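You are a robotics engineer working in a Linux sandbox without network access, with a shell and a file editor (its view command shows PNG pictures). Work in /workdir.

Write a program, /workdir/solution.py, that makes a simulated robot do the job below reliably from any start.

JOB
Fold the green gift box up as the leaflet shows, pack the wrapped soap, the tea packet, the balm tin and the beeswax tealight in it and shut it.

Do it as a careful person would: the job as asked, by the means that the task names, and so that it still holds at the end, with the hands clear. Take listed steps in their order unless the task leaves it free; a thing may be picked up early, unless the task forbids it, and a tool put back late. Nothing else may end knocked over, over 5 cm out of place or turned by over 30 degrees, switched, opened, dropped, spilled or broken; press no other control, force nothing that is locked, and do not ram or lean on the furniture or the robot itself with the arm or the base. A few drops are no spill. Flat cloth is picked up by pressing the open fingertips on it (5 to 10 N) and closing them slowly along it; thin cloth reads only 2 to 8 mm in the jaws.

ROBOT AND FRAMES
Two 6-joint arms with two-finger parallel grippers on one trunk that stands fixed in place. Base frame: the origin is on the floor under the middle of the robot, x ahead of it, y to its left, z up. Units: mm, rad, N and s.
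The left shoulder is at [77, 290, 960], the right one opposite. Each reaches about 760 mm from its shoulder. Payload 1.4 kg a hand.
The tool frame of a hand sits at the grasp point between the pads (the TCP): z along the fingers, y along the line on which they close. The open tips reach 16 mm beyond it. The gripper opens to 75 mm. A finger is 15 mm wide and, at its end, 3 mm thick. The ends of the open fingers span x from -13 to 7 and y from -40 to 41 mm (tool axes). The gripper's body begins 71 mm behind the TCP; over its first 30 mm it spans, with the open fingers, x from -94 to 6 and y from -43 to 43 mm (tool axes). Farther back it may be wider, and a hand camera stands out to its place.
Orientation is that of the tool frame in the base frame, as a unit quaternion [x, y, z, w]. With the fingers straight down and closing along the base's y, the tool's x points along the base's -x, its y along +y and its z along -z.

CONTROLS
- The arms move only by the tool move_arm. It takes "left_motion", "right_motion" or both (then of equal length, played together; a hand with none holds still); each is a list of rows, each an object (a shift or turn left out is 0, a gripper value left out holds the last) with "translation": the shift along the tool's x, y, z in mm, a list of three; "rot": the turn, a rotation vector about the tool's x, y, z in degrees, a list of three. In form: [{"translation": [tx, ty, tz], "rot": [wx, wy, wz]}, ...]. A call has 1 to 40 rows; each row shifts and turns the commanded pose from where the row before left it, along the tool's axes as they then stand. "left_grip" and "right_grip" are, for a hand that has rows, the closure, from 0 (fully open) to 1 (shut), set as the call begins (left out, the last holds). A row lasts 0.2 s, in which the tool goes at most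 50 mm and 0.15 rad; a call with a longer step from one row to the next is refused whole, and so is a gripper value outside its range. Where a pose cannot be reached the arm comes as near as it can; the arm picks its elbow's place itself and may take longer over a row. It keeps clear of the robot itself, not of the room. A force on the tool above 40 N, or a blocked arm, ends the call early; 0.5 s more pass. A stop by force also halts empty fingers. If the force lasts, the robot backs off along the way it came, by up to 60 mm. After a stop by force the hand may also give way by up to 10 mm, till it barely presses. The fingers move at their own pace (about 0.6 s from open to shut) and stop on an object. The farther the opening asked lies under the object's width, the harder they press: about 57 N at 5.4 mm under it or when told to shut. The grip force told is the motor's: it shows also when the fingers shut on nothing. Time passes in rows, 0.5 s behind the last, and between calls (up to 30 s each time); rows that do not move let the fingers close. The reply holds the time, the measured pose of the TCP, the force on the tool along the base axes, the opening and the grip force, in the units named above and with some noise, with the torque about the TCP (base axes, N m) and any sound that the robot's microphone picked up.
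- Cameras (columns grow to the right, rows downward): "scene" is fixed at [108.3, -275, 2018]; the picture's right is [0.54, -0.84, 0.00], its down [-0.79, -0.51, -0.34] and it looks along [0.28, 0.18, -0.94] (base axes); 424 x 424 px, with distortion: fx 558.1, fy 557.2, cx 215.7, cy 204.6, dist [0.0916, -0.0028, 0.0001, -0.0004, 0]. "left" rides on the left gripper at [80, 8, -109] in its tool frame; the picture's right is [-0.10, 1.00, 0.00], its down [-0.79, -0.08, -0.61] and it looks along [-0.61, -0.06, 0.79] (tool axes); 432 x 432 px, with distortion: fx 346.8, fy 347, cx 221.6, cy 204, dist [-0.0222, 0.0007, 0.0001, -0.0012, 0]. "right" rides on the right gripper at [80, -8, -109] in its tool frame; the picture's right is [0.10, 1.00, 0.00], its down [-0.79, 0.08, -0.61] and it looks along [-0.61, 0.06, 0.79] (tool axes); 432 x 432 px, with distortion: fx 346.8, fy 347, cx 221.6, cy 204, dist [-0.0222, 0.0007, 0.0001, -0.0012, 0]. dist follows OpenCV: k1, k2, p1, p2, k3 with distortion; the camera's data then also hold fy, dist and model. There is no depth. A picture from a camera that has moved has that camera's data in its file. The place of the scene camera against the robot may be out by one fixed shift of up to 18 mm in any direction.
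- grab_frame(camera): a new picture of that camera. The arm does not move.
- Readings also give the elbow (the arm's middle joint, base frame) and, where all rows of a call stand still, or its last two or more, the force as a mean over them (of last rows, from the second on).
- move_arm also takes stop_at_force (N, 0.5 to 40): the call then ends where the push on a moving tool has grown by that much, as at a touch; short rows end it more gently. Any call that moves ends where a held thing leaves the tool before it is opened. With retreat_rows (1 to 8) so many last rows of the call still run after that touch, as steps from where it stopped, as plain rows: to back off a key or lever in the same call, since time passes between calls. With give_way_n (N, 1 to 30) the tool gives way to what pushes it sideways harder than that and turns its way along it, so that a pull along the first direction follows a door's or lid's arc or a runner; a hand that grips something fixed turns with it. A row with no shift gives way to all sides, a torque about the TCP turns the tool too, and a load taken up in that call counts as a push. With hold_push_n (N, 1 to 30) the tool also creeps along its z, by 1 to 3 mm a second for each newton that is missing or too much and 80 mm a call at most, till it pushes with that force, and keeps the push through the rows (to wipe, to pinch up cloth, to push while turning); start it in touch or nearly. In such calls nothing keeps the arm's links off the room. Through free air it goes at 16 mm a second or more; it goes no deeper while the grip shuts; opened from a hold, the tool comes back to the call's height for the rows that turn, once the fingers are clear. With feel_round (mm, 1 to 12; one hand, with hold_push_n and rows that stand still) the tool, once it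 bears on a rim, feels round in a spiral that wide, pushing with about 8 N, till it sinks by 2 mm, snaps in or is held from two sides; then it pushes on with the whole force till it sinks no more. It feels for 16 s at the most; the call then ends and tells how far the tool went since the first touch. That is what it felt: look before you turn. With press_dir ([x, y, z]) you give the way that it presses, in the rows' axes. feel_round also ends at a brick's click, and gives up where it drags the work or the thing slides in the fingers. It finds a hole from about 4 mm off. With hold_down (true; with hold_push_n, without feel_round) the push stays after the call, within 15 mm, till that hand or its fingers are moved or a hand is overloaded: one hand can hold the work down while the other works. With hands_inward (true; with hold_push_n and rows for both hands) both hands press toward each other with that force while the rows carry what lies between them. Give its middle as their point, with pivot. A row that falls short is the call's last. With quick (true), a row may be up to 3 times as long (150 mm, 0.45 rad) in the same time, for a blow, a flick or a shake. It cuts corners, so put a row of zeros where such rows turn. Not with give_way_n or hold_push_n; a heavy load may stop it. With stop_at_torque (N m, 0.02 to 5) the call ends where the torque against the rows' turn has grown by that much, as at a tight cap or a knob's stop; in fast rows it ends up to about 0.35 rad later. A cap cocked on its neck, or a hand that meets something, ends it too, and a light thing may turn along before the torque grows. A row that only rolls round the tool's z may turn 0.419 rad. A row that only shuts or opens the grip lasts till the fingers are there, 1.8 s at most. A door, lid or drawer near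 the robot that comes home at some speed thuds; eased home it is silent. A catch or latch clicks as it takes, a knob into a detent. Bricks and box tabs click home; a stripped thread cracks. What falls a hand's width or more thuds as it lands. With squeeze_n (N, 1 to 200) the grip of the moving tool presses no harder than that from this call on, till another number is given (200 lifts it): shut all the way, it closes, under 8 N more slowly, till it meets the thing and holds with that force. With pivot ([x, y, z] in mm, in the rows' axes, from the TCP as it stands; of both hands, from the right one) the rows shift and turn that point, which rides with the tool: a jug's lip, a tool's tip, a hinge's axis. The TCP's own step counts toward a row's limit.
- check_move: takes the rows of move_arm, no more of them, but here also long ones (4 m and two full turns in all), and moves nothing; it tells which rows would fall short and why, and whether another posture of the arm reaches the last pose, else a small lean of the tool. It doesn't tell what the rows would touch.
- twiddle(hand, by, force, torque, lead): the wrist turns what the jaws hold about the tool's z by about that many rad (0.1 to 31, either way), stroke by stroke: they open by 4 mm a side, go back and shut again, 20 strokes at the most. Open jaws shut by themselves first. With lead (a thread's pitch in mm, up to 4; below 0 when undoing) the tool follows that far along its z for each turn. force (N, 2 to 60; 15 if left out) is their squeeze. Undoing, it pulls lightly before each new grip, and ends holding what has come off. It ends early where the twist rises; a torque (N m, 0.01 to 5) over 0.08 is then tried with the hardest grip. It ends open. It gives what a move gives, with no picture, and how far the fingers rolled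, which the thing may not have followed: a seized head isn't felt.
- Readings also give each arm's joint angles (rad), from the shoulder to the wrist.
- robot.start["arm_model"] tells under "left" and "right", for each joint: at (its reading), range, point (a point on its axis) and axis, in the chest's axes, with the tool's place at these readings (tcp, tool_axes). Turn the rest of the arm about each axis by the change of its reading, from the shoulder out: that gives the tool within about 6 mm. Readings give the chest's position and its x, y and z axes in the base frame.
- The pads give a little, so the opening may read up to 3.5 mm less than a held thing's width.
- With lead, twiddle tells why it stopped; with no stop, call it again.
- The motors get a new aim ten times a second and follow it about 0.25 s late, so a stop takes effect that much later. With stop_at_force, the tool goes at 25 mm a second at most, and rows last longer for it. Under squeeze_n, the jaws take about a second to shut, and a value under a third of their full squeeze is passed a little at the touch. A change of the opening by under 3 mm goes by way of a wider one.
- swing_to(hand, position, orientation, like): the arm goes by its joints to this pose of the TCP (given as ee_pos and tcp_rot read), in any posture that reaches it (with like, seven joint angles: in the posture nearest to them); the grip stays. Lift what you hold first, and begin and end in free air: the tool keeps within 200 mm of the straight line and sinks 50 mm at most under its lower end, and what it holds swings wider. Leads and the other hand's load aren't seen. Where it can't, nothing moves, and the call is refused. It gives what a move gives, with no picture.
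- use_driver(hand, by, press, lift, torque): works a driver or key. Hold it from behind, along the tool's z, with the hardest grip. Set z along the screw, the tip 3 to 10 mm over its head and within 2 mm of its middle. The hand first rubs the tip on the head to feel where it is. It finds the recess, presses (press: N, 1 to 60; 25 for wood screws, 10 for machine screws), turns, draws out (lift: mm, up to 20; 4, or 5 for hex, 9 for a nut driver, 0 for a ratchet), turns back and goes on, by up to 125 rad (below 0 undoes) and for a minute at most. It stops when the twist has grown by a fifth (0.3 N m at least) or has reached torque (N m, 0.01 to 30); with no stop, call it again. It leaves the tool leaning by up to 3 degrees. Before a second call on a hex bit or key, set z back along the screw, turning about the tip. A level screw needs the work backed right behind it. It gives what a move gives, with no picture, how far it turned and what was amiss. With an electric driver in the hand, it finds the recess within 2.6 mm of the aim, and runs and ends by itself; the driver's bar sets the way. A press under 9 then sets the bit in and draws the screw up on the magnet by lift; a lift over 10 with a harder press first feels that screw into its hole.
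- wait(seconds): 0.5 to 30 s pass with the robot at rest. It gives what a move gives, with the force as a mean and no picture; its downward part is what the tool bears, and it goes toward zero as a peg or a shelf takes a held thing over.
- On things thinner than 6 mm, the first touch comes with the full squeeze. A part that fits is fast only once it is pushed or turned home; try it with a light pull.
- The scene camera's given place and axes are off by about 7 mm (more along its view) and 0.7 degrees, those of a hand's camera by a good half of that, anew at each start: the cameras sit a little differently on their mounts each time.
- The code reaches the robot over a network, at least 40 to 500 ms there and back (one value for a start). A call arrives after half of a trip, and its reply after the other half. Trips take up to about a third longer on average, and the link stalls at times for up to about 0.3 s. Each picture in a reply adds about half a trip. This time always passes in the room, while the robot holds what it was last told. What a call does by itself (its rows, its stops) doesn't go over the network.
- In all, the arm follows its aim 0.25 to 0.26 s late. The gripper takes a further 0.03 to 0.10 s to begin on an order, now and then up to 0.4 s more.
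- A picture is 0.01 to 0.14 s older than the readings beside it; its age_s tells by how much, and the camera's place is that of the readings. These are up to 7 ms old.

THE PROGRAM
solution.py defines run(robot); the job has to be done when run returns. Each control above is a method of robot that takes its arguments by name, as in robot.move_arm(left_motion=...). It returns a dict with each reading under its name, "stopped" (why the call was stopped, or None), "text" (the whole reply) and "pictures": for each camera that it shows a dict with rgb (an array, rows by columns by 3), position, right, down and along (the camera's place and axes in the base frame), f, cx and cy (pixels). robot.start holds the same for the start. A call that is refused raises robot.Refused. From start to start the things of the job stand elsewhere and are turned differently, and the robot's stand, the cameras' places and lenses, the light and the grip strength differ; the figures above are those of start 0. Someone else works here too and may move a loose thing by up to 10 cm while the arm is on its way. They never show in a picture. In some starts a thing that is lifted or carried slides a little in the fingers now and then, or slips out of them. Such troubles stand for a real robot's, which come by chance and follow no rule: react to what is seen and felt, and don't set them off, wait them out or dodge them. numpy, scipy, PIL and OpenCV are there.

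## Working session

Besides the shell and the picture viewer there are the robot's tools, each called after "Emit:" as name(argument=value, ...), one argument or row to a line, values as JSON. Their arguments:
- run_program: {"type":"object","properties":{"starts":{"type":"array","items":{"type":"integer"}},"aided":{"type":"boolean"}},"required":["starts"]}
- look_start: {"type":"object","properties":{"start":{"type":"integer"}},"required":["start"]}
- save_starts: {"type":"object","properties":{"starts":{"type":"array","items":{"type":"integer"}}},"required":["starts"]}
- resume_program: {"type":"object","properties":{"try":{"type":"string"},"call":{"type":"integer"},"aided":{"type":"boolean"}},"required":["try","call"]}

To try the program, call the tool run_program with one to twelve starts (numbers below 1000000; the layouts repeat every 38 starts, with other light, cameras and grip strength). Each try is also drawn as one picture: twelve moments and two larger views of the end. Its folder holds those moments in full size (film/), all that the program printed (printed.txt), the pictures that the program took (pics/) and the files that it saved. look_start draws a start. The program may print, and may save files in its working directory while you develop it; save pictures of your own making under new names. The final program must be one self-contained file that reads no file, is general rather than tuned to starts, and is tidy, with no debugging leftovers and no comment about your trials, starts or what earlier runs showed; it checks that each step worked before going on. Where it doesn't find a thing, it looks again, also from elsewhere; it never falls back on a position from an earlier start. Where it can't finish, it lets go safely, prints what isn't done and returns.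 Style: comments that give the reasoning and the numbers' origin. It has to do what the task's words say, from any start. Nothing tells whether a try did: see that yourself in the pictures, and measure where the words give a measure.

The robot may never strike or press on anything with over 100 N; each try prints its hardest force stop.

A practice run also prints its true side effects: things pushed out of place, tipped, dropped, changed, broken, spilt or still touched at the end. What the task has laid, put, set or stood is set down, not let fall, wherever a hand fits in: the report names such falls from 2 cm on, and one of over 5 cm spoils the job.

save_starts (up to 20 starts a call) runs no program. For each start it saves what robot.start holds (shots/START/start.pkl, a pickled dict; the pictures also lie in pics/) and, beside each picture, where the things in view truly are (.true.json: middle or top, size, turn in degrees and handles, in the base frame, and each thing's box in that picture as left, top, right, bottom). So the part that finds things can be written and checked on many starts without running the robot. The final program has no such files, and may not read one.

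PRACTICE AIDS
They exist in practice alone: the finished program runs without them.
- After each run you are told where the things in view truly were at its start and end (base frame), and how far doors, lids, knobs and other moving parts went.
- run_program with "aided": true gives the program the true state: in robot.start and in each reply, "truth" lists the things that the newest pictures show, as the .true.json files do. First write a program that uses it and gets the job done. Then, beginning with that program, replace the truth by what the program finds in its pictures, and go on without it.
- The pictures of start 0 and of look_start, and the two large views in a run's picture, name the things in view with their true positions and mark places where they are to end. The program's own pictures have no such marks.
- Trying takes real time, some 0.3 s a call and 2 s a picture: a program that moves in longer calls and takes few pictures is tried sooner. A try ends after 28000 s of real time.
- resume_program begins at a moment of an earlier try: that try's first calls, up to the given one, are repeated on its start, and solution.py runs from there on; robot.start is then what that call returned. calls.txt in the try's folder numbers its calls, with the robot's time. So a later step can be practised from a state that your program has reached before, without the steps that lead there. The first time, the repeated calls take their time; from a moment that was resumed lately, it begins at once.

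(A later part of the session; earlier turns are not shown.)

```bash
cd /workdir; cat src/l_job.py src/g_look.py
```

```text
# ---------------------------------------------------------------- the job

MOST_TRIES = 6


def next_fold(box, tried):
    """The leaflet's next step that the box still needs before it is packed, or None."""
    def tries(name):
        return tried['Overfold', name] + tried['FoldEar', name] + tried['Lever', name] * (name == 'flap')

    def short(name, wanted, enough):
        return box.bend(name) < (wanted if tries(name) < 2 else enough)

    def farther(name, angle):
        return angle + 4 * min(tries(name), 2)

    def stand(name, angle):
        """A flat panel is first levered open, so that a fingertip can get under it."""
        if box.bend(name) < 9 and tried['Lever', name] < 3 + tries(name):
            return Lever(box, name)
        return Overfold(box, name, farther(name, angle))

    if not is_locked(box):
        for mark in '+-':
            # A side cannot go past the upright once its ears are in.
            if max(box.angles['front ear' + mark], box.angles['back ear' + mark]) < 35 and short('side' + mark, 84, 74):
                return stand('side' + mark, 154)
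        for ear in ('front ear+', 'front ear-'):
            if short(ear, 75, 60):
                return FoldEar(box, ear, farther(ear, 150))
    for ear in ('back ear+', 'back ear-'):
        if box.angles['back'] < 25 and short(ear, 85, 76):
            return FoldEar(box, ear, farther(ear, 165))
    if not is_locked(box):
        if box.angles['front'] < 25 and short('top', 70, 55):
            return Overfold(box, 'top', farther('top', 155))
        return Overfold(box, 'front', farther('front', 90)) if box.angles['front'] < 35 else RollIn(box)
    if box.angles['back'] < 25:
        for wing in ('wing+', 'wing-'):
            if short(wing, 84, 78):
                return stand(wing, 158)
        if short('flap', 45, 25):
            return Lever(box, 'flap')
    return StandBack(box) if box.angles['back'] < 33 else None


def steps_from(step):
    """A step and those that should follow it."""
    steps, box, tried = [step], step.box, Counter()
    while not isinstance(steps[-1], Shut) and len(steps) < 24:
        box = box.bent(steps[-1].result)
        tried[steps[-1].label] = 2
        steps.append(next_fold(box, tried) or Shut(box))
    return steps


def make_room(rig, step):
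    """Plan a step; if it does not fit, move the gifts that are in its way, or the box."""
    for shifts in range(3):
        plan = step.plan(rig, [rig.box], loose_gifts(rig))
        dbg('plan', *step.label, '%.0f' % plan.score, plan[1:4])  #DBG
        if plan.score > GOOD:
            break
        free = step.plan(rig, [rig.box], [])
        if free.score <= GOOD and shifts < 2:
            place, score = best_place(rig, steps_from(step), max(free.score + 3, WORST))
            if score > free.score:
                shift_box(rig, place)
                free = step.plan(rig, [rig.box], [])
        for gift in loose_gifts(rig):
            if free.hand and gift_gaps(free.balls, gift).min() < 3:
                park(rig, gift.name, free.balls[free.balls[..., 2] - free.balls[..., 3] < TABLE + 40][:, :3])
    else:
        plan = step.plan(rig, [rig.box], loose_gifts(rig))
    if plan.score < WORST:
        raise Trouble('there is no room for the hands at the ' + step.name)
    return plan


def work(rig, step):
    """Do a step, and see what came of it."""
    if rig.tried[step.label] >= MOST_TRIES:
        raise GiveUp('the %s does not stay folded' % step.name)
    plan = make_room(rig, step)
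    rig.tried.update([step.label, (step.label, plan.hand, plan.way)])
    rig.expected = step.result
    step.perform(rig, plan)
    check_box(rig, step.result)


def pack(rig, name):
    carry = plan_packing(rig, rig.gifts[name])
    dbg('pack', name, '%.0f' % carry.score)  #DBG
    rig.tried[name] += 1
    if rig.tried[name] > MOST_TRIES:
        raise GiveUp('the %s does not get into the box' % name)
    if carry.score > GOOD or carry.score > WORST and rig.tried[name] > 2:
        carry_gift(rig, carry)
    else:
        park(rig, name, np.zeros((0, 3)), to_pack=True)


def is_shut(box):
    return box.angles['back'] > 84 and box.angles['back'] + box.angles['lid'] > 175 and box.angles['flap'] > 75


def advance(rig):
    """Do the next thing that the job needs. False when there is none."""
    dbg_save(rig)  #DBG
    if is_shut(rig.box):
        return False
    fold = next_fold(rig.box, rig.tried)
    waiting = [name for name in BERTHS if not is_packed(rig, rig.gifts[name])]
    if fold:
        work(rig, fold)
    elif waiting:
        pack(rig, waiting[0])
    else:
        work(rig, Shut(rig.box))
    return True


def recover(rig):
    """Get the hands clear, and find out how things now stand."""
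    rig.let_go()
    check_box(rig, rig.expected)
    for name in GIFT_SHAPES:
        if name not in rig.gifts:
            seek_gift(rig, name)


def do_job(rig):
    mishaps, shaken = 0, False
    while True:
        try:
            if shaken:
                recover(rig)
            shaken, rig.expected = False, {}
            if not advance(rig):
                return
        except Trouble as trouble:
            print('Trouble:', trouble)
            mishaps, shaken = mishaps + 1, True
            if mishaps > 12:
                raise GiveUp(trouble) from None


def run(robot):
    rig = Rig(robot)
    try:
        get_bearings(rig)
        do_job(rig)
        print('The box is folded, packed and shut.')
    except (Trouble, GiveUp) as reason:
        print('Not done:', reason)
        rig.let_go()
    try:
        rig.travel(HOME)
    except Trouble as trouble:
        print('The hands stay where they are:', trouble)

# ---------------------------------------------------------------- looking

def viewpoint(rig, hand, points, opening, distances, dislike, other):
    """The pose from which a hand's camera shows most of some points, with the other arm's balls at `other`.

    dislike gives a cost from the distance, the line of sight and the tool's axes.
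    """
    arm, camera = rig.arms[hand], rig.cameras[hand]
    seat, seat_axes = camera.seat()
    sights = [(0, 0)] + list(product(range(0, 360, 30), (15, 30, 45, 55)))
    table = np.array([(distance, toward, 180 - tilt, roll) for distance in distances
                      for toward, tilt in sights for roll in range(0, 360, 20)], float)
    aimed = Rotation.from_euler('ZYZ', table[:, 1:], degrees=True).as_matrix()
    # The fingers fill the picture's lower middle, so the camera aims a little above them.
    axes = aimed @ turn(EX * (-9 if opening else -14) * DEG)
    eye, tool = points.mean(0) - aimed[..., 2] * table[:, :1], axes @ seat_axes.T
    p = eye - tool @ seat
    _, slack, joints, _ = arm.solve(p, tool)
    keep = slack > 0.1
    table, aimed, axes, eye, tool, p, slack, joints = (a[keep] for a in (table, aimed, axes, eye, tool, p, slack, joints))
    balls = arm.balls(p, tool, joints, opening)
    margin = np.minimum(rig.clearance(balls, rig.gifts.values(), rig.box and cKDTree(rig.box.cloud())) - 20, (slack - 0.1) * 120)
    pixels = camera.pixels((points - eye[:, None]) @ axes)
    seen = camera.within(pixels)
    columns, rows = (pixels * seen[..., None]).astype(int).transpose(2, 0, 1)
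    seen &= camera.hand_mask(opening)[rows, columns] == 0
    value = 40 * seen.mean(1) + np.minimum(margin, 10) - dislike(table[:, 0], aimed[..., 2], tool)
    best = (-np.inf, None)
    for k in np.argsort(-value):
        if value[k] <= best[0]:
            break
        if margin[k] > 0 and ball_gap(balls[k], other) > 45:
            rays, offsets = unit(points - eye[k]), other[:, :3] - eye[k]
            aside = (offsets ** 2).sum(1) - np.maximum(rays @ offsets.T, 0) ** 2
            hidden = seen[k] & (aside < (other[:, 3] + 20) ** 2).any(1)
            best = max(best, (value[k] - 40 * hidden.mean(), k))
    if best[1] is None:
        return None, None
    return Pose(p[best[1]], tool[best[1]], ZERO), balls[best[1]]


def tilt_of(sight):
    return np.arccos(np.clip(-sight[..., 2], -1, 1)) / DEG


def look(rig, points, distances, tilt, stereo=True):
    """Take a picture with each hand of its points, from about that tilt, both at once. The fingers are shut."""
    goals, sights = {}, []
    balls = {hand: rig.arms[hand].balls_at(rig.arms[hand].target(HOME[hand])[:6], 0) for hand in HANDS}
    for hand in points:
        def dislike(distance, sight, tool):
            # Each hand keeps to its own side, and two lines of sight tell most when 50 degrees apart.
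            cost = 0.04 * (distance - distances[0]) + 0.25 * np.abs(tilt_of(sight) - tilt) + 12 * np.maximum(SIDE[hand] * sight[:, 1] + 0.2, 0)
            return cost + sum(0.25 * np.maximum(50 - np.arccos(np.clip(sight @ before, -1, 1)) / DEG, 0) for before in sights)

        pose, there = viewpoint(rig, hand, points[hand], 0, distances, dislike, balls[OTHER[hand]])
        if pose:
            goals[hand], balls[hand] = pose, there
            sights += [unit(points[hand].mean(0) - pose.p - pose.axes @ rig.cameras[hand].seat()[0])] * stereo
    with suppress(CutShort):  # a picture from nearby does as well
        rig.travel({**HOME, **goals}, dict.fromkeys(goals, 0))
    return [rig.snap(hand) for hand in goals]


def patch(x, y, half):
    """Points over a square of the table."""
    return table_grid((x - half, y - half), (x + half + 1, y + half + 1), half / 3).reshape(-1, 3)


def survey(rig, shift):
    """Pictures of all the table that the arms can reach, in overlapping squares."""
    views = []
    for left, right in (((400, 380), (380, -380)), ((480, 500), (480, -250)), ((600, 330), (580, -330)),
                        ((580, 130), (380, -130)), ((380, 130), (580, -130))):
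        squares = {'left': patch(*left, 140) + shift, 'right': patch(*right, 140) + shift}
        views += look(rig, squares, (450, 520), 10, stereo=False)
    return views


def calibration_views(rig, hand):
    """Six pictures of the blank with the fingers open, from postures as unlike as may be."""
    rig.travel({OTHER[hand]: HOME[OTHER[hand]]})
    outline, views = rig.box.corners(), []
    for y, nearest in ((60, 420), (-40, 320), (170, 320), (60, 330), (0, 280), (130, 280)):
        def dislike(distance, sight, tool):
            alike = [np.arccos(np.clip(((tool * view.tool).sum((1, 2)) - 1) / 2, -1, 1)) / DEG for view in views]
            return 0.08 * (distance - nearest) + 0.4 * np.maximum(tilt_of(sight) - 35, 0) - 0.4 * np.min(alike + [0 * distance + 50], 0)

        points = outline[np.abs(rig.box.local(outline)[:, 1] - y) < 190]
        pose, _ = viewpoint(rig, hand, points, JAWS, nearest + np.array([0, 70, 150, 250]), dislike,
                            rig.arms[OTHER[hand]].balls_now())
        if pose:
            with suppress(CutShort):
                rig.travel({hand: pose}, {hand: JAWS})
            views.append(rig.snap(hand))
    return views


def get_bearings(rig):
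    """Find the blank, calibrate the arms on it, and map the table and the gifts."""
    spread = np.r_[30, 30, 5, [1] * len(CREASES)]
    for shift in (ZERO, np.array([-50, 60, 0]), np.array([50, -60, 0])):
        wide = survey(rig, shift)
        rig.box, area = search_box(wide, Box([450, -100], 0), 400, range(0, 360, 10), 30)
        dbg('coarse', rig.box.p, rig.box.yaw, int(area))  #DBG
        if area < 40000:  # under half of the blank
            continue
        rig.room.assume(rig.box.p[0] + 140)
        close = {hand: calibration_views(rig, hand) for hand in HANDS[::-1]}
        views = wide + close['right'] + close['left']
        (box, _, share), = fit_boxes([(rig.box, spread, views)], (40, 40, 30, 30, 20, 15, 10, 6, 4, 3, 3), True)
        for view in views:
            view.mask()
        tips = [tip for own in close.values() if own for tip in fingertips(own)]
        (rig.box, _, share), = fit_boxes([(box, spread, views)], (4, 3, 3), True, tips)
        dbg('calibrated %.2f' % share, len(views), len(tips), 'tips')  #DBG
        if share > 0.65:  # a sound fit has 0.8 to 0.9 of its edges in place
            break
        for arm in rig.arms.values():
            arm.errors = np.zeros(18)
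    else:
        raise Trouble('the flat box was not found')
    rig.box = Box(rig.box.p, rig.box.yaw)
    rig.room.find_edges(views)
    for name in GIFT_SHAPES:
        note_gift(rig, name, views)
    rig.room.find_things(views, wide, rig.box, rig.gifts.values())
    missing = [name for name in GIFT_SHAPES if name not in rig.gifts]
    for name in missing:
        seek_gift(rig, name)
    if missing:
        rig.room.find_things(views, wide, rig.box, rig.gifts.values())


def note_gift(rig, name, views, middle=None, reach=0):
    """Search views for a gift, about a place or all over the table, and note where it lies."""
    low, high = (rig.room.near, rig.room.right), (780, 560)
    if middle is not None:
        low, high = np.maximum(middle[:2] - reach, low), middle[:2] + reach
    gift = find_gift(name, views, low, high, rig.gifts.values(), 0 if middle is None else middle[2] - TABLE)
    gift = dbg_found(name, gift, len(views))  #DBG
    if gift:
        rig.gifts[name] = gift
    return gift


def confirm_gift(rig, hand, gift):
    """Look at a gift from the hand that is over it, and note where it lies."""
    seen = trace_gift(rig.snap(hand), gift, rig.box)
    dbg_traced(gift, seen)  #DBG
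    if seen:
        rig.gifts[gift.name] = seen
    return seen


def seek_gift(rig, name, last=None):
    """Look for a gift about where it last was, and then all over the table."""
    rig.gifts.pop(name, None)
    if last is not None:
        for half in (90, 150):
            if note_gift(rig, name, look(rig, dict.fromkeys(HANDS, patch(*last[:2], half)), (330, 400, 470), 10), last, half + 30):
                return
    for shift in ([40, 50, 0], [-60, -40, 0]):
        if note_gift(rig, name, survey(rig, np.array(shift))):
            return
    raise Trouble('the %s was not found' % name)


def check_box(rig, expected=None):
    """Look at the box and fit it anew. The creases in `expected` have been worked, and should have those angles."""
    expected = expected or {}
    guess, views = rig.box.bent(expected), []
    moved = [kin for name in expected for kin in family(name)]
    for nearest, tilt in ((330, 35), (440, 20), (380, 45)):
        points = np.vstack([guess.corners()] + [guess.corners([name]) for name in moved] * 3)
        views = views[-2:] + look(rig, dict.fromkeys(HANDS, points), (nearest, nearest + 70, nearest + 150), tilt)
        if not views:
            continue
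        box, spread, share = measure_box(views, guess, list(expected))
        if share < 0.55:
            # Someone may have moved it, by up to 10 cm.
            found = search_box(views, guess, 150, guess.yaw + np.arange(-48, 49, 6), 0)[0]
            box, spread, share = max((box, spread, share), measure_box(views, found, list(expected)), key=lambda fit: fit[2])
        dbg_box(rig, box, spread, share)  #DBG
        if share > 0.45:
            guess = box
            if all(spread[3 + CREASES.index(name)] < 3 for name in expected if name != 'top'):
                break
    if share <= 0.45:
        raise Trouble('the box does not look as it should')
    rig.box = box
    return views


def confirm_box(rig, hand):
    """Just before touching the box, see that it is still there, and take this arm's own word for where."""
    spread = np.r_[3, 3, 1, [2] * len(CREASES)]
    view = rig.snap(hand)
    (box, left, share), = fit_boxes([(rig.box, spread, [view])], (14, 8, 5, 4))
    dbg('  confirm %.2f' % share, rig.box.local(box.p), '%.1f' % (box.yaw - rig.box.yaw), len(view.edges(box, 4)[0]))  #DBG
    if share < 0.3 and len(view.edges(box, 4)[0]) > 25:
        raise Trouble('the box has been moved')
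    rig.box = Box(box.p, box.yaw, rig.box.angles)
```

```bash
cd /workdir; cat src/c_box.py src/k_carry.py
```

```text
# ---------------------------------------------------------------- the box

CARD = 3.0  # thickness of the board


def mirrored(outline):
    return [(-x, y) for x, y in outline[::-1]]


def both_halves(half):
    return half + mirrored(half)


# The flat blank, measured in calibrated pictures: x across, y from the middle
# of the base toward the lid. Each panel has its parent, a point of its crease,
# the way out from that crease, and its outline.
PANELS = {
    'base': (None, None, None, both_halves([(86.4, -69), (86.4, 69)])),
    'front': ('base', (0, -69), (0, -1), both_halves([(88.4, -119), (88.4, -69)])),
    'top': ('front', (0, -119), (0, -1), both_halves([(84.4, -124.8), (84.4, -119)])),
    'inner': ('top', (0, -124.8), (0, -1), both_halves([(81.4, -173.3), (84.4, -124.8)])),
    'back': ('base', (0, 69), (0, 1), both_halves([(87.2, 69), (87.2, 118)])),
    'lid': ('back', (0, 118), (0, 1), both_halves([(83.5, 118), (83.5, 246)])),
    'flap': ('lid', (0, 246), (0, 1), both_halves([(78.3, 246), (66.3, 287.6)])),
}
HALF_PANELS = {
    'side': ('base', (86.4, 0), (1, 0), [(86.4, -66.3), (136.3, -66.3), (136.3, 66.3), (86.4, 66.3)]),
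    'front ear': ('side', (86.4, -66.3), (0, -1),
                  [(90.8, -126.3), (124.6, -126.3), (134.4, -106), (134.4, -66.3), (90.8, -66.3)]),
    'back ear': ('side', (86.4, 66.3), (0, 1),
                 [(90.6, 66.3), (134.5, 66.3), (134.5, 101.8), (124.6, 122), (90.6, 122)]),
    'wing': ('lid', (82, 195), (1, 0),
             [(82, 123.9), (92, 126.6), (102, 133.7), (110, 144), (118, 157.3), (124, 169.8), (124, 223.8), (82, 240.7)]),
    'tab': ('inner', (48, -173.3), (0, -1), [(32, -176), (64, -176), (65.5, -173.3), (30.5, -173.3)]),
}
for _name, (_parent, _point, _out, _outline) in HALF_PANELS.items():
    for _mark, _sign in (('+', 1), ('-', -1)):
        PANELS[_name + _mark] = (_parent + _mark * (_parent in HALF_PANELS), (_point[0] * _sign, _point[1]),
                                 (_out[0] * _sign, _out[1]), _outline if _sign > 0 else mirrored(_outline))
NAMES = list(PANELS)
CREASES = [name for name in NAMES[1:] if not name.startswith('tab')]
SLOT = (29.5, 66.5, -65, -60.4)  # |x| and y of the two slots in the base


def family(name):
    """A panel and all that hang on it."""
    return [name] + [kin for child in NAMES if PANELS[child][0] == name for kin in family(child)]


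class Plate:
    """A panel as a convex solid, with points along its rim and over its face."""

    def __init__(self, outline):
        corners = np.c_[outline, np.zeros(len(outline))]
        sides = np.roll(corners, -1, 0) - corners
        outward = unit(np.cross(sides, EZ))
        self.corners = corners
        self.normals = np.vstack([EZ, -EZ, outward])
        self.offsets = np.r_[CARD, 0, (outward * corners).sum(1)]
        counts = (np.linalg.norm(sides, axis=1) // 5).astype(int)
        self.rim = np.vstack([c + s * (np.arange(n)[:, None] + 0.5) / max(n, 1) for c, s, n in zip(corners, sides, counts)])
        self.rim_way = np.repeat(unit(sides), counts, 0)
        low, high = corners.min(0), corners.max(0)
        grid = np.array(list(product(np.arange(low[0], high[0], 16), np.arange(low[1], high[1], 16), [0])))
        grid = grid[(grid @ outward.T < self.offsets[2:] - 4).all(1)]
        self.cloud = np.vstack([corners, self.rim[::2], grid]) + EZ * CARD / 2

    def hit(self, origin, rays):
        """Where rays (in the blank's frame) first meet the plate, and whether on a face."""
        speed = self.normals @ rays.T
        with np.errstate(divide='ignore', invalid='ignore'):
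            depth = (self.offsets - self.normals @ origin)[:, None].astype(np.float32) / speed
        entries = np.where(speed < 0, depth, 0)
        enter, leave = entries.max(0), np.where(speed > 0, depth, np.inf).min(0)
        return np.where((enter < leave) & (enter > 0), enter, np.inf), entries[:2].max(0) >= enter


PLATES = {name: Plate(panel[3]) for name, panel in PANELS.items()}


class Box:
    """Place and heading of the base on the table, and each crease's angle from flat."""

    def __init__(self, place, yaw, angles=None):
        self.p, self.yaw, self.axes = np.array([*place, TABLE][:3], float), yaw, spin(yaw)
        self.angles = {name: float((angles or {}).get(name, 0)) for name in NAMES}
        self.frames = {'base': (self.axes, self.p)}

    def bent(self, angles):
        return Box(self.p, self.yaw, {**self.angles, **angles})

    def bend(self, name):
        """A crease's angle; the two creases at the wall's top count as one."""
        return self.angles[name] + self.angles['inner'] * (name == 'top')

    def at(self, *local):
        return self.p + self.axes @ local

    def local(self, points):
        return (points - self.p) @ self.axes

    def frame(self, name):
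        """Axes and origin that take the flat blank's coordinates to the room, for one panel."""
        if name not in self.frames:
            parent, point, out, _ = PANELS[name]
            axes, origin = self.frame(parent)
            point = np.array([*point, CARD / 2])
            fold = turn(cross([*out, 0], EZ) * self.angles[name] * DEG)
            self.frames[name] = axes @ fold, origin + axes @ (point - fold @ point)
        return self.frames[name]

    def on(self, name, points):
        axes, origin = self.frame(name)
        return np.asarray(points, float) @ axes.T + origin

    def crease(self, name):
        """A point of the crease, the way out from it with the panel unfolded, and the axis of the fold."""
        parent, point, out, _ = PANELS[name]
        axes = self.frame(parent)[0]
        return self.on(parent, [*point, CARD / 2]), axes @ [*out, 0], axes @ cross([*out, 0], EZ)

    def cloud(self, without=()):
        return np.vstack([self.on(name, PLATES[name].cloud) for name in NAMES if name not in without])

    def cast(self, origin, rays, names=NAMES):
        """For each ray: depth of the nearest panel, its index (-1 for none), and whether it shows green."""
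        depth = np.full(len(rays), np.inf)
        index, green = np.full(len(rays), -1), np.zeros(len(rays), bool)
        for name in names:
            axes, shift = self.frame(name)
            start, ways = (origin - shift) @ axes, rays @ axes
            near, face = PLATES[name].hit(start, ways)
            first = np.nonzero(near < depth)[0]
            depth[first], index[first], green[first] = near[first], NAMES.index(name), face[first]
            if name == 'base':
                x, y, _ = (start + ways[first] * near[first, None]).T
                green[first] &= ~((np.abs(x) > SLOT[0]) & (np.abs(x) < SLOT[1]) & (y > SLOT[2]) & (y < SLOT[3]))
        return depth, index, green

    def corners(self, names=NAMES):
        return np.vstack([self.on(name, PLATES[name].corners) for name in names])

    def rims(self, names):
        """Points on the rims of both faces of some panels, the rims' directions, and the panels' indices."""
        parts = [(self.on(name, plate.rim + EZ * z), plate.rim_way @ self.frame(name)[0].T, [k] * len(plate.rim))
                 for k, (name, plate) in enumerate(PLATES.items()) if name in names for z in (0, CARD)]
        return [np.concatenate(part) for part in zip(*parts)]


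# ---------------------------------------------------------------- carrying the gifts

GRIP = np.array([-2, 0, 9.0])  # the pads' point that holds a gift
GRIP_LEANS = np.array([10, 0, -11, -22, -32, -40])  # at -22 the flared fingers stand straightest
GRIP_AXES = np.array([straddle(EX, 1, lean, 0) for lean in GRIP_LEANS])

# Places on the box's floor, in the order of packing. They leave room for the
# fingers in between, and for the wings and the flap along the walls.
BERTHS = {'tea packet': (-31, 32), 'soap': (-31, -21), 'balm tin': (38, 30), 'tealight': (38, -24)}
FLOOR_LOW, FLOOR_HIGH = np.array([-72, -48]), np.array([72, 60])

Carry = namedtuple('Carry', 'score hand across pick_axes place_axes goal')


def grip_height(axes):
    """How high up a gift is held, so that the fingertips' lowest corner stays 3.5 mm off the table."""
    return 3.5 - 7 * axes[..., 2, 2] + np.maximum(-8 * axes[..., 2, 0], 2 * axes[..., 2, 0])


def is_packed(rig, gift):
    return (np.abs(rig.box.local(gift.p)[:2]) < (66, 50)).all() and gift.p[2] > TABLE


def loose_gifts(rig):
    return [gift for gift in rig.gifts.values() if not is_packed(rig, gift)]


def grips(rig, hand, gift, across, spare, walls):
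    """For each lean, the best margin with which a hand holds a gift where it lies, and the tool's axes for that.

    The jaws close across the gift or along it, and open by spare (mm) beyond it.
    """
    arm = rig.arms[hand]
    turns = range(0, 360, 20) if gift.round else (90 * across, 90 * across + 180)
    axes = np.array([spin(gift.yaw + yaw) @ GRIP_AXES for yaw in turns])
    p = gift.p + EZ * grip_height(axes)[..., None] - axes @ GRIP
    _, slack, points, _ = arm.solve(p, axes)
    slack = np.minimum(slack, arm.solve(p + EZ * 70, axes)[1])
    balls = arm.balls(p, axes, points, min(2 * gift.half[across] + spare, JAWS))
    gaps = walls.query(balls[..., :3], distance_upper_bound=55)[0]
    body = np.nonzero(~ENDS)[0]
    gaps[..., body] = np.minimum(gaps[..., body], balls[..., body, 2] - TABLE - 3)
    # The balls overstate the thin fingertips by about 4 mm.
    others = [other for other in rig.gifts.values() if other.name != gift.name]
    margins = np.min([(slack - 0.08) * 120, (gaps - balls[..., 3]).min(-1), rig.clearance(balls, others) + 4], 0)
    best = (worth(margins) + np.minimum(slack, 0.6)).argmax(0)
    return margins[best, range(len(best))], axes[best, range(len(best))]


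def plan_carries(rig, gift, goals):
    """The best way to carry a gift to each of some goals. It stays level, so the hand keeps its lean."""
    cloud = rig.box.cloud()
    walls = cKDTree(np.vstack([cloud[cloud[:, 2] > TABLE + 8], ZERO]))
    carries = [Carry(NO_PLAN.score, None, 0, None, None, goal) for goal in goals]
    for hand, across in product(HANDS, range(2 - gift.round)):
        picks, pick_axes = grips(rig, hand, gift, across, 24, walls)
        costs = 0.08 * np.abs(GRIP_LEANS + 11) + 4 * rig.tried[gift.name, hand, across]
        for k, goal in enumerate(goals):
            if (worth(picks) - costs).max() > carries[k].score:
                places, place_axes = grips(rig, hand, goal, across, 8, walls)
                scores = worth(np.minimum(picks, places)) + 0.1 * worth(np.maximum(picks, places)) - costs
                lean = scores.argmax()
                if scores[lean] > carries[k].score:
                    carries[k] = Carry(scores[lean], hand, across, pick_axes[lean], place_axes[lean], goal)
    return carries


def gap_to_gifts(rig, gift):
    outline = gift.corners()[:24]
    return min([other.side_distance(outline).min() for other in rig.gifts.values() if other.name != gift.name], default=99)


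def plan_packing(rig, gift):
    """The best carry to the gift's berth, or a little beside it if the others have not landed on theirs."""
    carries = []
    shifts = list(product((0, -5, 5), repeat=2))
    goals = [Gift(gift.name, rig.box.at(*np.add(BERTHS[gift.name], shift), CARD), rig.box.yaw) for shift in shifts]
    for shift, carry in zip(shifts, plan_carries(rig, gift, goals)):
        outline = rig.box.local(carry.goal.corners())[:, :2]
        margin = min(gap_to_gifts(rig, carry.goal) - 4, (outline - FLOOR_LOW).min(), (FLOOR_HIGH - outline).min())
        carries.append(carry._replace(score=carry.score + min(margin, 3) - 0.1 * np.hypot(*shift)))
    return max(carries, key=lambda carry: carry.score)


def park(rig, name, keep_off, to_pack=False):
    """Set a gift down on free table, well off some points; with to_pack, where it is easy to pack from."""
    for _ in range(3):
        gift, nearest = rig.gifts[name], cKDTree(np.vstack([keep_off, ground_of([rig.box])])[:, :2])
        spots = table_grid((rig.room.near + 45, rig.room.right + 45), (640, 520), 35).reshape(-1, 3)
        spots = [Gift(name, spot) for spot, away in zip(spots, nearest.query(spots[:, :2])[0])
                 if away > 65 and rig.room.distance(spot[None])[0] > 60]
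        values = {spot: 0.1 * min(nearest.query(spot.p[:2])[0], 110 if to_pack else 170) + 0.3 * min(gap_to_gifts(rig, spot), 45)
                  - 0.015 * np.linalg.norm(spot.p - gift.p) for spot in spots if gap_to_gifts(rig, spot) > 22}
        options = []
        for spot in sorted(values, key=values.get, reverse=True)[:40]:
            goals = [Gift(name, spot.p, yaw) for yaw in range(0, 1 if gift.round else 180, 30)]
            for carry in plan_carries(rig, gift, goals):
                if carry.score > WORST:
                    options.append((min(carry.score, 8) + values[spot], carry))
        options = sorted(options, key=lambda option: -option[0])
        if to_pack:
            options = [(value + 2 * min(plan_packing(rig, carry.goal).score, 0), carry) for value, carry in options[:40]]
        if not options:
            raise Trouble('there is no way to move the ' + name)
        if carry_gift(rig, max(options, key=lambda option: option[0])[1]):
            return
    raise Trouble('the %s could not be moved aside' % name)


def carry_gift(rig, carry):
    """Take a gift to its goal and see it there. False if it was not where it had been."""
    goal, name = carry.goal, carry.goal.name
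    hand, gift, width = Hand(rig, carry.hand), rig.gifts[name], 2 * goal.half[carry.across]
    dbg('carry', name, '%.0f' % carry.score, carry.hand, carry.across, gift.p[:2], '->', goal.p[:2], round(goal.yaw))  #DBG

    def taking(lift):
        return Pose(gift.p + EZ * (grip_height(axes) + lift), axes, GRIP)

    axes = carry.pick_axes
    rig.travel({**HOME, carry.hand: taking(48)}, {carry.hand: min(width + 24, JAWS)})
    seen = confirm_gift(rig, carry.hand, gift)
    if not seen:
        seek_gift(rig, name, gift.p)
        return False
    gift, axes = seen, spin((seen.yaw - gift.yaw) * (not gift.round)) @ axes
    hand.glide(taking(25))
    hand.settle(taking(22))
    hand.glide(taking(0), 6)
    hand.settle(taking(0), 2, 2)
    if abs(hand.pinch(taking(0), 20) - width + 1) > 5:
        dbg_gift(rig, name, 'missed %.1f' % hand.arm.opening, hand.where(GRIP))  #DBG
        rig.tried[name, carry.hand, carry.across] += 1
        rig.let_go()
        seek_gift(rig, name, gift.p)
        return False
    dbg_gift(rig, name, 'gripped %.1f' % hand.arm.opening, hand.where(GRIP))  #DBG
    # The jaws have centred the gift between them; the other two ways it stays as it lay.
    pose = hand.arm.pose()
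    foot = (gift.p - pose.p) @ pose.axes * [1, 0, 1]
    hand.arm.load = (rig.gifts.pop(name).corners() - gift.p) @ pose.axes + foot
    place_axes = carry.place_axes @ axes.T @ pose.axes

    def setting(lift):
        return Pose(goal.p + EZ * lift, place_axes, foot)

    try:
        hand.play([taking(lift) for lift in (4, 12, 24, 38)])
        rig.travel({carry.hand: setting(72 if goal.p[2] > TABLE else 35)})
        if goal.p[2] > TABLE:
            hand.settle(setting(68), 2.5)
        hand.glide(setting(26), 10)
        hand.settle(setting(24))
        hand.glide(setting(0), 5)
        hand.settle(setting(-1.5), 2, 2)
    except Trouble as trouble:
        print('Carrying the %s: %s' % (name, trouble))
        last = hand.where(foot)
        put_down(rig, hand, foot)
        seek_gift(rig, name, last * [1, 1, 0] + EZ * TABLE)
        return False
    dbg_gift(rig, name, 'down %.1f' % hand.arm.opening, hand.where(foot))  #DBG
    hand.play([setting(-1)] * 4, min(width + 8, JAWS), squeeze_n=200)
    hand.arm.load = np.zeros((0, 3))
    hand.untrim()
    hand.play([setting(lift) for lift in (3, 9, 18, 30, 42)])
    rig.gifts[name] = goal
    seen = confirm_gift(rig, carry.hand, goal)
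    hand.play([setting(lift) for lift in (58, 75)])
    if not seen:
        seek_gift(rig, name, goal.p)
    dbg_gift(rig, name, 'left', rig.gifts[name].p)  #DBG
    return True


def put_down(rig, hand, foot):
    """After a mishap: lower what the hand may still hold till it rests, and let go."""
    if hand.arm.opening > 25:
        start = hand.arm.pose()
        try:
            hand.glide(start.moved(EZ * (TABLE - hand.where(foot)[2])), 6)
        except Trouble:
            pass  # it has come to rest on something
    hand.arm.load = np.zeros((0, 3))
    rig.let_go()
```

```bash
cd /workdir; cat src/d_see.py | sed -n 130,340p; cat src/h_plan.py
```

```text
                        + slides_and_turns(self.joints[0], np.eye(3)) + slides_and_turns(self.p, self.tool))

    def edges(self, box, reach, names=NAMES):
        """Look for the box's green edges within reach (px) of where the model has them.

        Gives, for each edge point that should show: its panel, how far off it
        was found (nan if not at all), and the change of that with a twist.
        """
        points, ways, panel = box.rims(names)
        pixels = self.project(points)
        keep = self.camera.within(pixels) & ((points - self.p) @ self.axes[:, 2] > 60)
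        points, ways, panel, pixels = points[keep], ways[keep], panel[keep], pixels[keep]
        normal = unit((self.project(points + ways) - pixels)[:, ::-1] * [1, -1] + 1e-9)
        # An edge shows where the model is green on one side only, by this panel's doing.
        sides = np.vstack([pixels + 0.3 * normal, pixels - 0.3 * normal])
        _, index, green = (a.reshape(2, -1) for a in box.cast(self.p, self.rays(sides)))
        keep = (green[0] != green[1]) & (index == panel).any(0)
        normal = np.where(green[0, :, None], -normal, normal)
        points, panel, pixels, normal = points[keep], panel[keep], pixels[keep], normal[keep]
        if not len(points):
            return panel, np.zeros(0), np.zeros((0, 6))
        steps = np.arange(-reach - 1.5, reach + 1.6, 0.5)
        line = pixels[:, None] + normal[:, None] * steps[:, None]
        greenness, excess = sample(self.greenness, line), sample(self.excess, line)
        clear = (sample(self.unknown, line) < 0.1) & self.camera.within(line)
        steps = steps[3:-3]
        fall = (greenness[:, :-6] - greenness[:, 6:]) * (greenness[:, :-6] > 0.1) * (greenness[:, 6:] < 0.13)
        fall *= clear[:, :-6] & clear[:, 6:]
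        best = (fall * np.exp(-0.5 * (steps / reach) ** 2)).argmax(1)
        found = fall[np.arange(len(best)), best] > 0.1
        # The ratio's edge leans toward the darker side; the plain difference's does not.
        slope = (excess[:, 2:-4] - excess[:, 4:-2]) * (np.abs(steps - steps[best, None]) < 2.1)
        slope = np.maximum(slope - 0.5 * slope.max(1, keepdims=True), 0) + 1e-9
        miss = np.where(found, (slope * steps).sum(1) / slope.sum(1), np.nan)
        keep = found | clear[:, len(steps) // 2 + 6]
        return panel[keep], miss[keep], self.gains(points, normal)[keep]


def fingertips(views):
    """Where the open fingertips are in the pictures of one camera, as pairs of tool point and pixel.

    In the mean of pictures from several sides only the hand stays sharp and dark.
    """
    view, cell, found = views[0], 0.25, []
    mean = np.mean([other.rgb[..., 1] for other in views], 0)
    for k in (1, -1):
        z, y = np.mgrid[0:28:cell, 28:52:cell]
        plane = np.stack([np.full(z.shape, 5.8), k * y, z], -1)  # the fingers' straight side
        patch = sample(mean, view.project(view.tool_p + plane @ view.tool.T))
        finger, ground = np.percentile(patch[:24], 15), np.median(patch[-24:])
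        labels = ndimage.label(patch < 0.4 * finger + 0.6 * ground)[0]
        dark = labels == np.bincount(labels[0], minlength=2)[1:].argmax() + 1
        end = np.nonzero(dark.any(1))[0].max(initial=0)
        if ground > finger + 30 and 30 < end < 100:
            # 3 mm from its end, a finger's outside is 41 mm from the middle.
            outer = np.nonzero(dark[end - 12])[0].max()
            pixel = view.project(view.tool_p + view.tool @ plane[end, outer])
            found.append((view, np.array([5.8, k * 41, 16]), pixel))
    return found


# Spread of an arm's errors from start to start (see Arm.errors), and of one picture's slack.
ERROR_SPREAD = np.array([0.01, 0.015, 0.015, 0.06, 0.04, 0.06, 12, 12, 8] + [0.015] * 3 + [4] * 3 + [0.007] * 3)
SLACK_SPREAD = np.array([0.3] * 3 + [0.0012] * 3)
CARRIES = np.array([[name in family(crease) for crease in CREASES] for name in NAMES])


def box_state(box):
    return np.r_[box.p[:2], box.yaw, [box.angles[name] for name in CREASES]]


def box_from(state):
    return Box(state[:2], state[2], dict(zip(CREASES, state[3:])))


def fit_boxes(groups, reaches, calibrate=False, tips=(), names=NAMES):
    """Fit boxes to the edges in their views, by reweighted least squares.

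    Each group is a box, the spread of its state (as in box_state), and the views
    that show it. With calibrate, the arms' errors are fitted along. Gives each
    box with the spread left and the share of its edges that lie where they should.
    """
    arms = {view.arm.hand: view.arm for _, _, views in groups for view in views}
    size = len(CREASES) + 3
    first = np.concatenate([box_state(box) for box, _, _ in groups] + [np.zeros(18)] * 2)
    spread = np.concatenate([spread for _, spread, _ in groups] + [ERROR_SPREAD] * 2)
    state = first.copy()
    columns = {hand: size * len(groups) + 18 * k + np.arange(18) for k, hand in enumerate(HANDS)}
    if calibrate:
        for hand, arm in arms.items():
            state[columns[hand]] = arm.errors
    for reach in reaches:
        normal, pull = np.diag(spread ** -2.0), (first - state) / spread ** 2
        slacks, shares = [], []
        for g, (_, _, views) in enumerate(groups):
            own = size * g + np.arange(size)
            box = box_from(state[own])
            twists = np.array([np.r_[EX, ZERO], np.r_[EY, ZERO], twist(box.p, EZ * DEG)]
                              + [twist(point, axis * DEG) for point, _, axis in map(box.crease, CREASES)])
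            misses = []
            for view in views:
                view.place()
                panel, miss, gain = view.edges(box, reach, names)
                misses.append(miss)
                found = np.isfinite(miss)
                panel, miss, gain = panel[found], miss[found], gain[found]
                by_error = -gain @ view.error_twists().T
                slopes = np.c_[gain @ twists.T * np.c_[np.ones((len(miss), 3)), CARRIES[panel]], by_error * calibrate]
                # Neighbouring points share their errors, so each counts as a quarter.
                scale = max(0.7, reach / 4)
                weight = (1 / (1 + (miss / scale) ** 2) / scale ** 2 / 4)[:, None]
                # The picture's slack is solved for and taken out of the joint problem.
                by_slack = by_error[:, 12:]
                loose = np.linalg.inv(by_slack.T @ (by_slack * weight) + np.diag(SLACK_SPREAD ** -2.0))
                coupling = slopes.T @ (by_slack * weight)
                slack_pull = (by_slack * weight).T @ miss - view.slack / SLACK_SPREAD ** 2
                used = np.r_[own, columns[view.arm.hand]]
                normal[np.ix_(used, used)] += slopes.T @ (slopes * weight) - coupling @ loose @ coupling.T
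                pull[used] += (slopes * weight).T @ miss - coupling @ loose @ slack_pull
                slacks.append((view, used, loose, coupling, slack_pull))
            misses = np.concatenate(misses)
            shares.append((np.abs(misses) < 1.5).sum() / (len(misses) + 10))
        for view, point, pixel in tips:
            point = view.tool_p + view.tool @ point
            slopes = -view.gains(np.array([point, point]), np.eye(2)) @ view.error_twists()[12:].T
            used = columns[view.arm.hand][12:]
            normal[np.ix_(used, used)] += slopes.T @ slopes  # found to about a pixel
            pull[used] += slopes.T @ (pixel - view.project(point))
        covariance = np.linalg.inv(normal)
        step = covariance @ pull
        state += step
        if calibrate:
            for hand, arm in arms.items():
                arm.errors = state[columns[hand]]
        for view, used, loose, coupling, slack_pull in slacks:
            view.slack = view.slack + loose @ (slack_pull - coupling.T @ step[used])
            view.place()
    left = np.sqrt(np.diag(covariance))
    fit_boxes.left = left  #DBG
    return [(box_from(state[size * g:size * (g + 1)]), left[size * g:size * (g + 1)], share)
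            for g, share in enumerate(shares)]


def table_grid(low, high, cell, height=0.0):
    x, y = np.meshgrid(np.arange(low[0], high[0], cell), np.arange(low[1], high[1], cell), indexing='ij')
    return np.stack([x, y, np.full(x.shape, TABLE + height)], -1)


def paint(image, cells, value):
    """Fill the hull of points that are given as row and column."""
    hull = cv2.convexHull(np.round(np.clip(cells[:, 1::-1], -2000, 2000) * 16).astype(np.int32))
    cv2.fillConvexPoly(image, hull, value, shift=4)


def search_box(views, box, radius, yaws, play):
    """The place within radius of the box, and the heading among yaws, that covers the green best.

    Pictures and the box's shadow from each camera are laid on the table and slid
    over each other. Each picture may be out by play (mm).
    """
    cell, half = 5.0, 330.0
    grid = table_grid(box.p - radius - half, box.p + radius + half + 1, cell, CARD)
    pictures = [view.seen(view.project(grid)) for view in views]
    spread = np.ones((2 * int(play / cell) + 1,) * 2, np.uint8)
    best = (-np.inf, box)
    for yaw in yaws:
        turned, total = Box(box.p, yaw, box.angles), 0
        for view, picture in zip(views, pictures):
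            shadow = np.zeros((int(2 * half / cell) + 1,) * 2, np.float32)
            for name, plate in PLATES.items():
                paint(shadow, (view.feet(turned.on(name, plate.corners + EZ * CARD), CARD) - box.p + half) / cell, 1)
            score = cv2.matchTemplate(picture, shadow, cv2.TM_CCORR)
            total = total + cv2.dilate(score, spread) + 0.2 * score
        at = np.unravel_index(total.argmax(), total.shape)
        if total[at] > best[0]:
            best = total[at], Box(box.p[:2] - radius + np.array(at) * cell, yaw, box.angles)
    return best[1], best[0] * cell ** 2



def scan_crease(views, box, name):
    """Try a crease at all angles, and keep the one at which its panel's edges show best."""
    # The wall's top is too narrow to show, so it is judged by the inner wall, and folds first.
    shown = 'inner' if name == 'top' else name
    length = np.ptp(PLATES[shown].corners @ [*PANELS[shown][2], 0])
    best = (-np.inf, box)
    for angle in np.arange(-50 if 'ear' in name else -5, 190 if name == 'top' else 130, 200 / length):
        trial = box.bent({'top': min(angle, 90), 'inner': max(angle - 90, 0)} if name == 'top' else {name: angle})
        miss = np.concatenate([view.edges(trial, 3, [shown])[1] for view in views])
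        score = np.nansum(1.6 - (miss / 3.5) ** 2) - 0.6 * len(miss) - 0.05 * abs(angle - box.bend(name))
        best = max(best, (score, trial), key=lambda entry: entry[0])
    return best[1]


def measure_box(views, guess, unsure):
    """Fit the box to views, from a guess in which the creases `unsure` (parents first) may be far off."""
    loose = [kin for name in unsure for kin in family(name)]
    spread = np.r_[8, 8, 3, [3] * len(CREASES)]
    for view in views:
        view.slack = np.zeros(6)
    box = fit_boxes([(guess, spread, views)], (18, 12, 7, 4), names=[n for n in NAMES if n not in loose])[0][0]
    for name in unsure:
        box = scan_crease(views, box, name)
    spread[3:] += 7 * np.isin(CREASES, loose)
    return fit_boxes([(box, spread, views)], (6, 4, 3, 3))[0]

# ---------------------------------------------------------------- choosing how to do a step

AMPLE = 15.0  # mm of clearance beyond which more is no better
# A plan's score is the worth of its tightest clearance, less its costs. Above GOOD
# only the safety margins are touched; under WORST the hands would meet something.
GOOD, WORST = -9.0, -22.0
Plan = namedtuple('Plan', 'score hand way other_way balls')
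NO_PLAN = Plan(-40.0, None, None, None, None)


def worth(margin):
    """What a clearance counts for; eating into the safety margins counts three times."""
    return np.minimum(margin, AMPLE) + 2 * np.minimum(margin, 0)


class Part:
    """One hand's part in a step: the ways to do it, each with a cost and key poses in the box's frame.

    The hand is to keep clear of the cloud, and to be able to press down with `need` (N).
    """

    def __init__(self, ways, costs, keys, opening, cloud, need=None, shortlist=40):
        self.ways, self.costs, self.opening, self.shortlist = ways, np.array(costs), opening, shortlist
        self.p, self.axes = (np.array([[getattr(pose, field) for pose in row] for row in keys]) for field in ('p', 'axes'))
        self.need = None if need is None else np.broadcast_to(need, len(ways))
        balls = np.vstack([hand_balls('left', opening)[~ENDS], hand_balls('right', opening)[8]])
        centres = balls[:, :3] @ np.swapaxes(self.axes, -1, -2) + self.p[..., None, :]
        gaps = np.minimum(centres[..., 2] - 3, cKDTree(cloud).query(centres, distance_upper_bound=52)[0] - 2)
        self.margins = (gaps - balls[:, 3]).min((1, 2))

    def reach(self, rig, hand, boxes, ways):
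        """Poses, joints, margins and costs of some ways with the box at these places, as far as the arm alone tells."""
        p = np.concatenate([box.p + self.p[ways] @ box.axes.T for box in boxes], 1)
        axes = np.concatenate([box.axes @ self.axes[ways] for box in boxes], 1)
        _, slack, points, joint_axes = rig.arms[hand].solve(p, axes)
        margins, costs = np.minimum(self.margins[ways], (slack.min(1) - 0.08) * 120), self.costs[ways]
        if self.need is not None:
            tips = p + axes @ TIP
            margins = np.minimum(margins, rig.room.inside(tips).min(1) - 5)
            costs = costs + 40 * np.maximum(0, 1 - strongest_press(tips, points, joint_axes).min(1) / self.need[ways])
        return p, axes, points, margins, costs

    def rate(self, rig, hand, boxes, gifts):
        """The most promising ways, with their margins, costs and balls."""
        ways = np.nonzero(self.margins > -8)[0]
        p, axes, points, margins, costs = self.reach(rig, hand, boxes, ways)
        best = np.argsort(costs - worth(margins))
        best = best[margins[best] > -8][:self.shortlist]
        balls = rig.arms[hand].balls(p[best], axes[best], points[best], self.opening)
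        margins = np.minimum(margins[best], rig.clearance(balls, gifts).min(1))
        return [self.ways[k] for k in ways[best]], margins, costs[best], balls


def low_corner(axes):
    """x of that corner of a fingertip which meets a level surface first."""
    return -5 * np.clip(axes[2, 0] / 0.1, -1, 1)


# How a holding hand may lean, toward which heading, and rolled by how much.
STANCES = list(product((10, 18, 25, 32, 40, 48), range(0, 360, 30), (0, 45, -45, 90, -90)))
STANCE_AXES = [pointing_down(*stance) for stance in STANCES]


def holding(spots, cloud, shortlist=300):
    """The part of a hand that presses the card down, on one of some spots given as (need, x, y, z)."""
    ways = [(spot[1:], k) for spot in spots for k in range(len(STANCES))]
    needs = np.repeat([spot[0] for spot in spots], len(STANCES))
    costs = 0.05 * np.array([STANCES[k][0] for _, k in ways]) + 40 * np.maximum(0, 1 - Hold.FORCE / needs)
    keys = [[Pose((x, y, z + lift), STANCE_AXES[k]) for lift in (0, 50)] for (x, y, z), k in ways]
    return Part(ways, costs, keys, 0, cloud, np.minimum(needs, Hold.FORCE), shortlist)


class Hold(Hand):
    """A hand that presses the card on the table with its shut fingertips."""

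    FORCE = 20.0

    def __init__(self, rig, name, way):
        super().__init__(rig, name, rig.box)
        self.spot, self.axes, self.force = np.array(way[0], float), STANCE_AXES[way[1]], self.FORCE
        self.corner = np.array([low_corner(self.axes), 0, 16])

    def pose(self, height, share=0):
        return Pose(self.spot + EZ * height, self.axes, self.corner, -EZ * self.force * share)

    def landing(self):
        return [self.pose(height) for height in (38, 26, 16, 10, 6, 3, 0, -2)]

    def press(self):
        poses = self.landing()
        while True:
            try:
                return self.play(poses + [self.pose(0, share) for share in blend(0, 1, 5)])
            except Stopped:  # the arm counts as blocked a little sooner in some postures
                poses, self.force = [], 0.8 * self.force
                if self.force < 10:
                    raise

    def release(self):
        self.play([self.pose(0, share) for share in (0.6, 0.3, 0)] + [self.pose(height) for height in (10, 30, 50, 70)])


class Step:
    """Something done to the box by a working hand, mostly with the other one's help.

    A step is laid out in the box's own frame, so it can be tried for size wherever the box may stand.
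    """

    help = None  # the other hand's part
    # Key poses of the helper and of the worker that must clear each other, and how far the former is sunk.
    meetings = ((0, slice(None), 0), (0, slice(None), 40), (1, 0, 0))
    footing = ()  # places that must have the table under them

    def __init__(self, box, name):
        self.box, self.name, self.label = Box(ZERO, 0, box.angles), name, (type(self).__name__, name)

    def mismatch(self, way, other_ways):
        """Cost of combining a way with each of the helper's."""
        return 0

    def stands(self, rig, box):
        return all(rig.room.inside(box.at(*point)) > 0 for point in self.footing)

    def plan(self, rig, boxes, gifts, floor=NO_PLAN.score):
        """The best pair of ways above a floor, with the box at these places. Ways tried before count less."""
        best = NO_PLAN._replace(score=floor)
        for hand in HANDS * self.stands(rig, boxes[0]):
            ways, margins, costs, balls = self.work.rate(rig, hand, boxes, gifts)
            costs = costs + [5 * rig.tried[self.label, hand, way] for way in ways]
            helper = None
            for k in np.argsort(costs - worth(margins)):
                if worth(margins[k]) - costs[k] <= best.score:
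                    break
                if not self.help:
                    best = Plan(worth(margins[k]) - costs[k], hand, ways[k], None, balls[k])
                    break
                helper = helper or self.help.rate(rig, OTHER[hand], boxes, gifts)
                other_ways, other_margins, other_costs, other_balls = helper
                if not other_ways:
                    break
                cost = costs[k] + other_costs + self.mismatch(ways[k], other_ways)
                margin = np.minimum(other_margins, margins[k])
                order = np.argsort(cost - worth(margin))
                for some in np.split(order, range(20, len(order), 20)):
                    if worth(margin[some[0]]) - cost[some[0]] <= best.score:
                        break
                    # The robot judges arms by their commands, and a pressing hand's lies some 40 mm lower.
                    gaps = [self.gaps(other_balls[some, theirs] - [0, 0, sunk, 0], balls[k, own]) - 12
                            for theirs, own, sunk in self.meetings]
                    scores = worth(np.minimum(margin[some], np.min(gaps, 0))) - cost[some]
                    if scores.max() > best.score:
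                        j = some[scores.argmax()]
                        best = Plan(scores.max(), hand, ways[k], other_ways[j], np.vstack([balls[k], other_balls[j]]))
        return best if best.hand else NO_PLAN

    @staticmethod
    def gaps(sets, balls):
        """Gap between some balls and each of several sets. Neighbours overlap, so the outermost will do."""
        sets, balls = sets[..., OUTERMOST, :], balls[..., OUTERMOST, :].reshape(-1, 4)
        nearest = (cdist(sets[..., :3].reshape(-1, 3), balls[:, :3]) - balls[:, 3]).min(1)
        return (nearest.reshape(len(sets), -1) - sets[..., 3]).min(1)

    def take_up(self, rig, plan, hover, opening):
        """Bring the hands over their places, look once more, and have the helper hold the card down."""
        other = OTHER[plan.hand]
        waiting = Hold(rig, other, plan.other_way).pose(50).within(rig.box) if self.help else HOME[other]
        rig.travel({plan.hand: hover.within(rig.box), other: waiting}, {plan.hand: opening, other: 0})
        confirm_box(rig, plan.hand)
        hold = self.help and Hold(rig, other, plan.other_way)
        if hold:
            hold.press()
        return Hand(rig, plan.hand, rig.box), hold
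```

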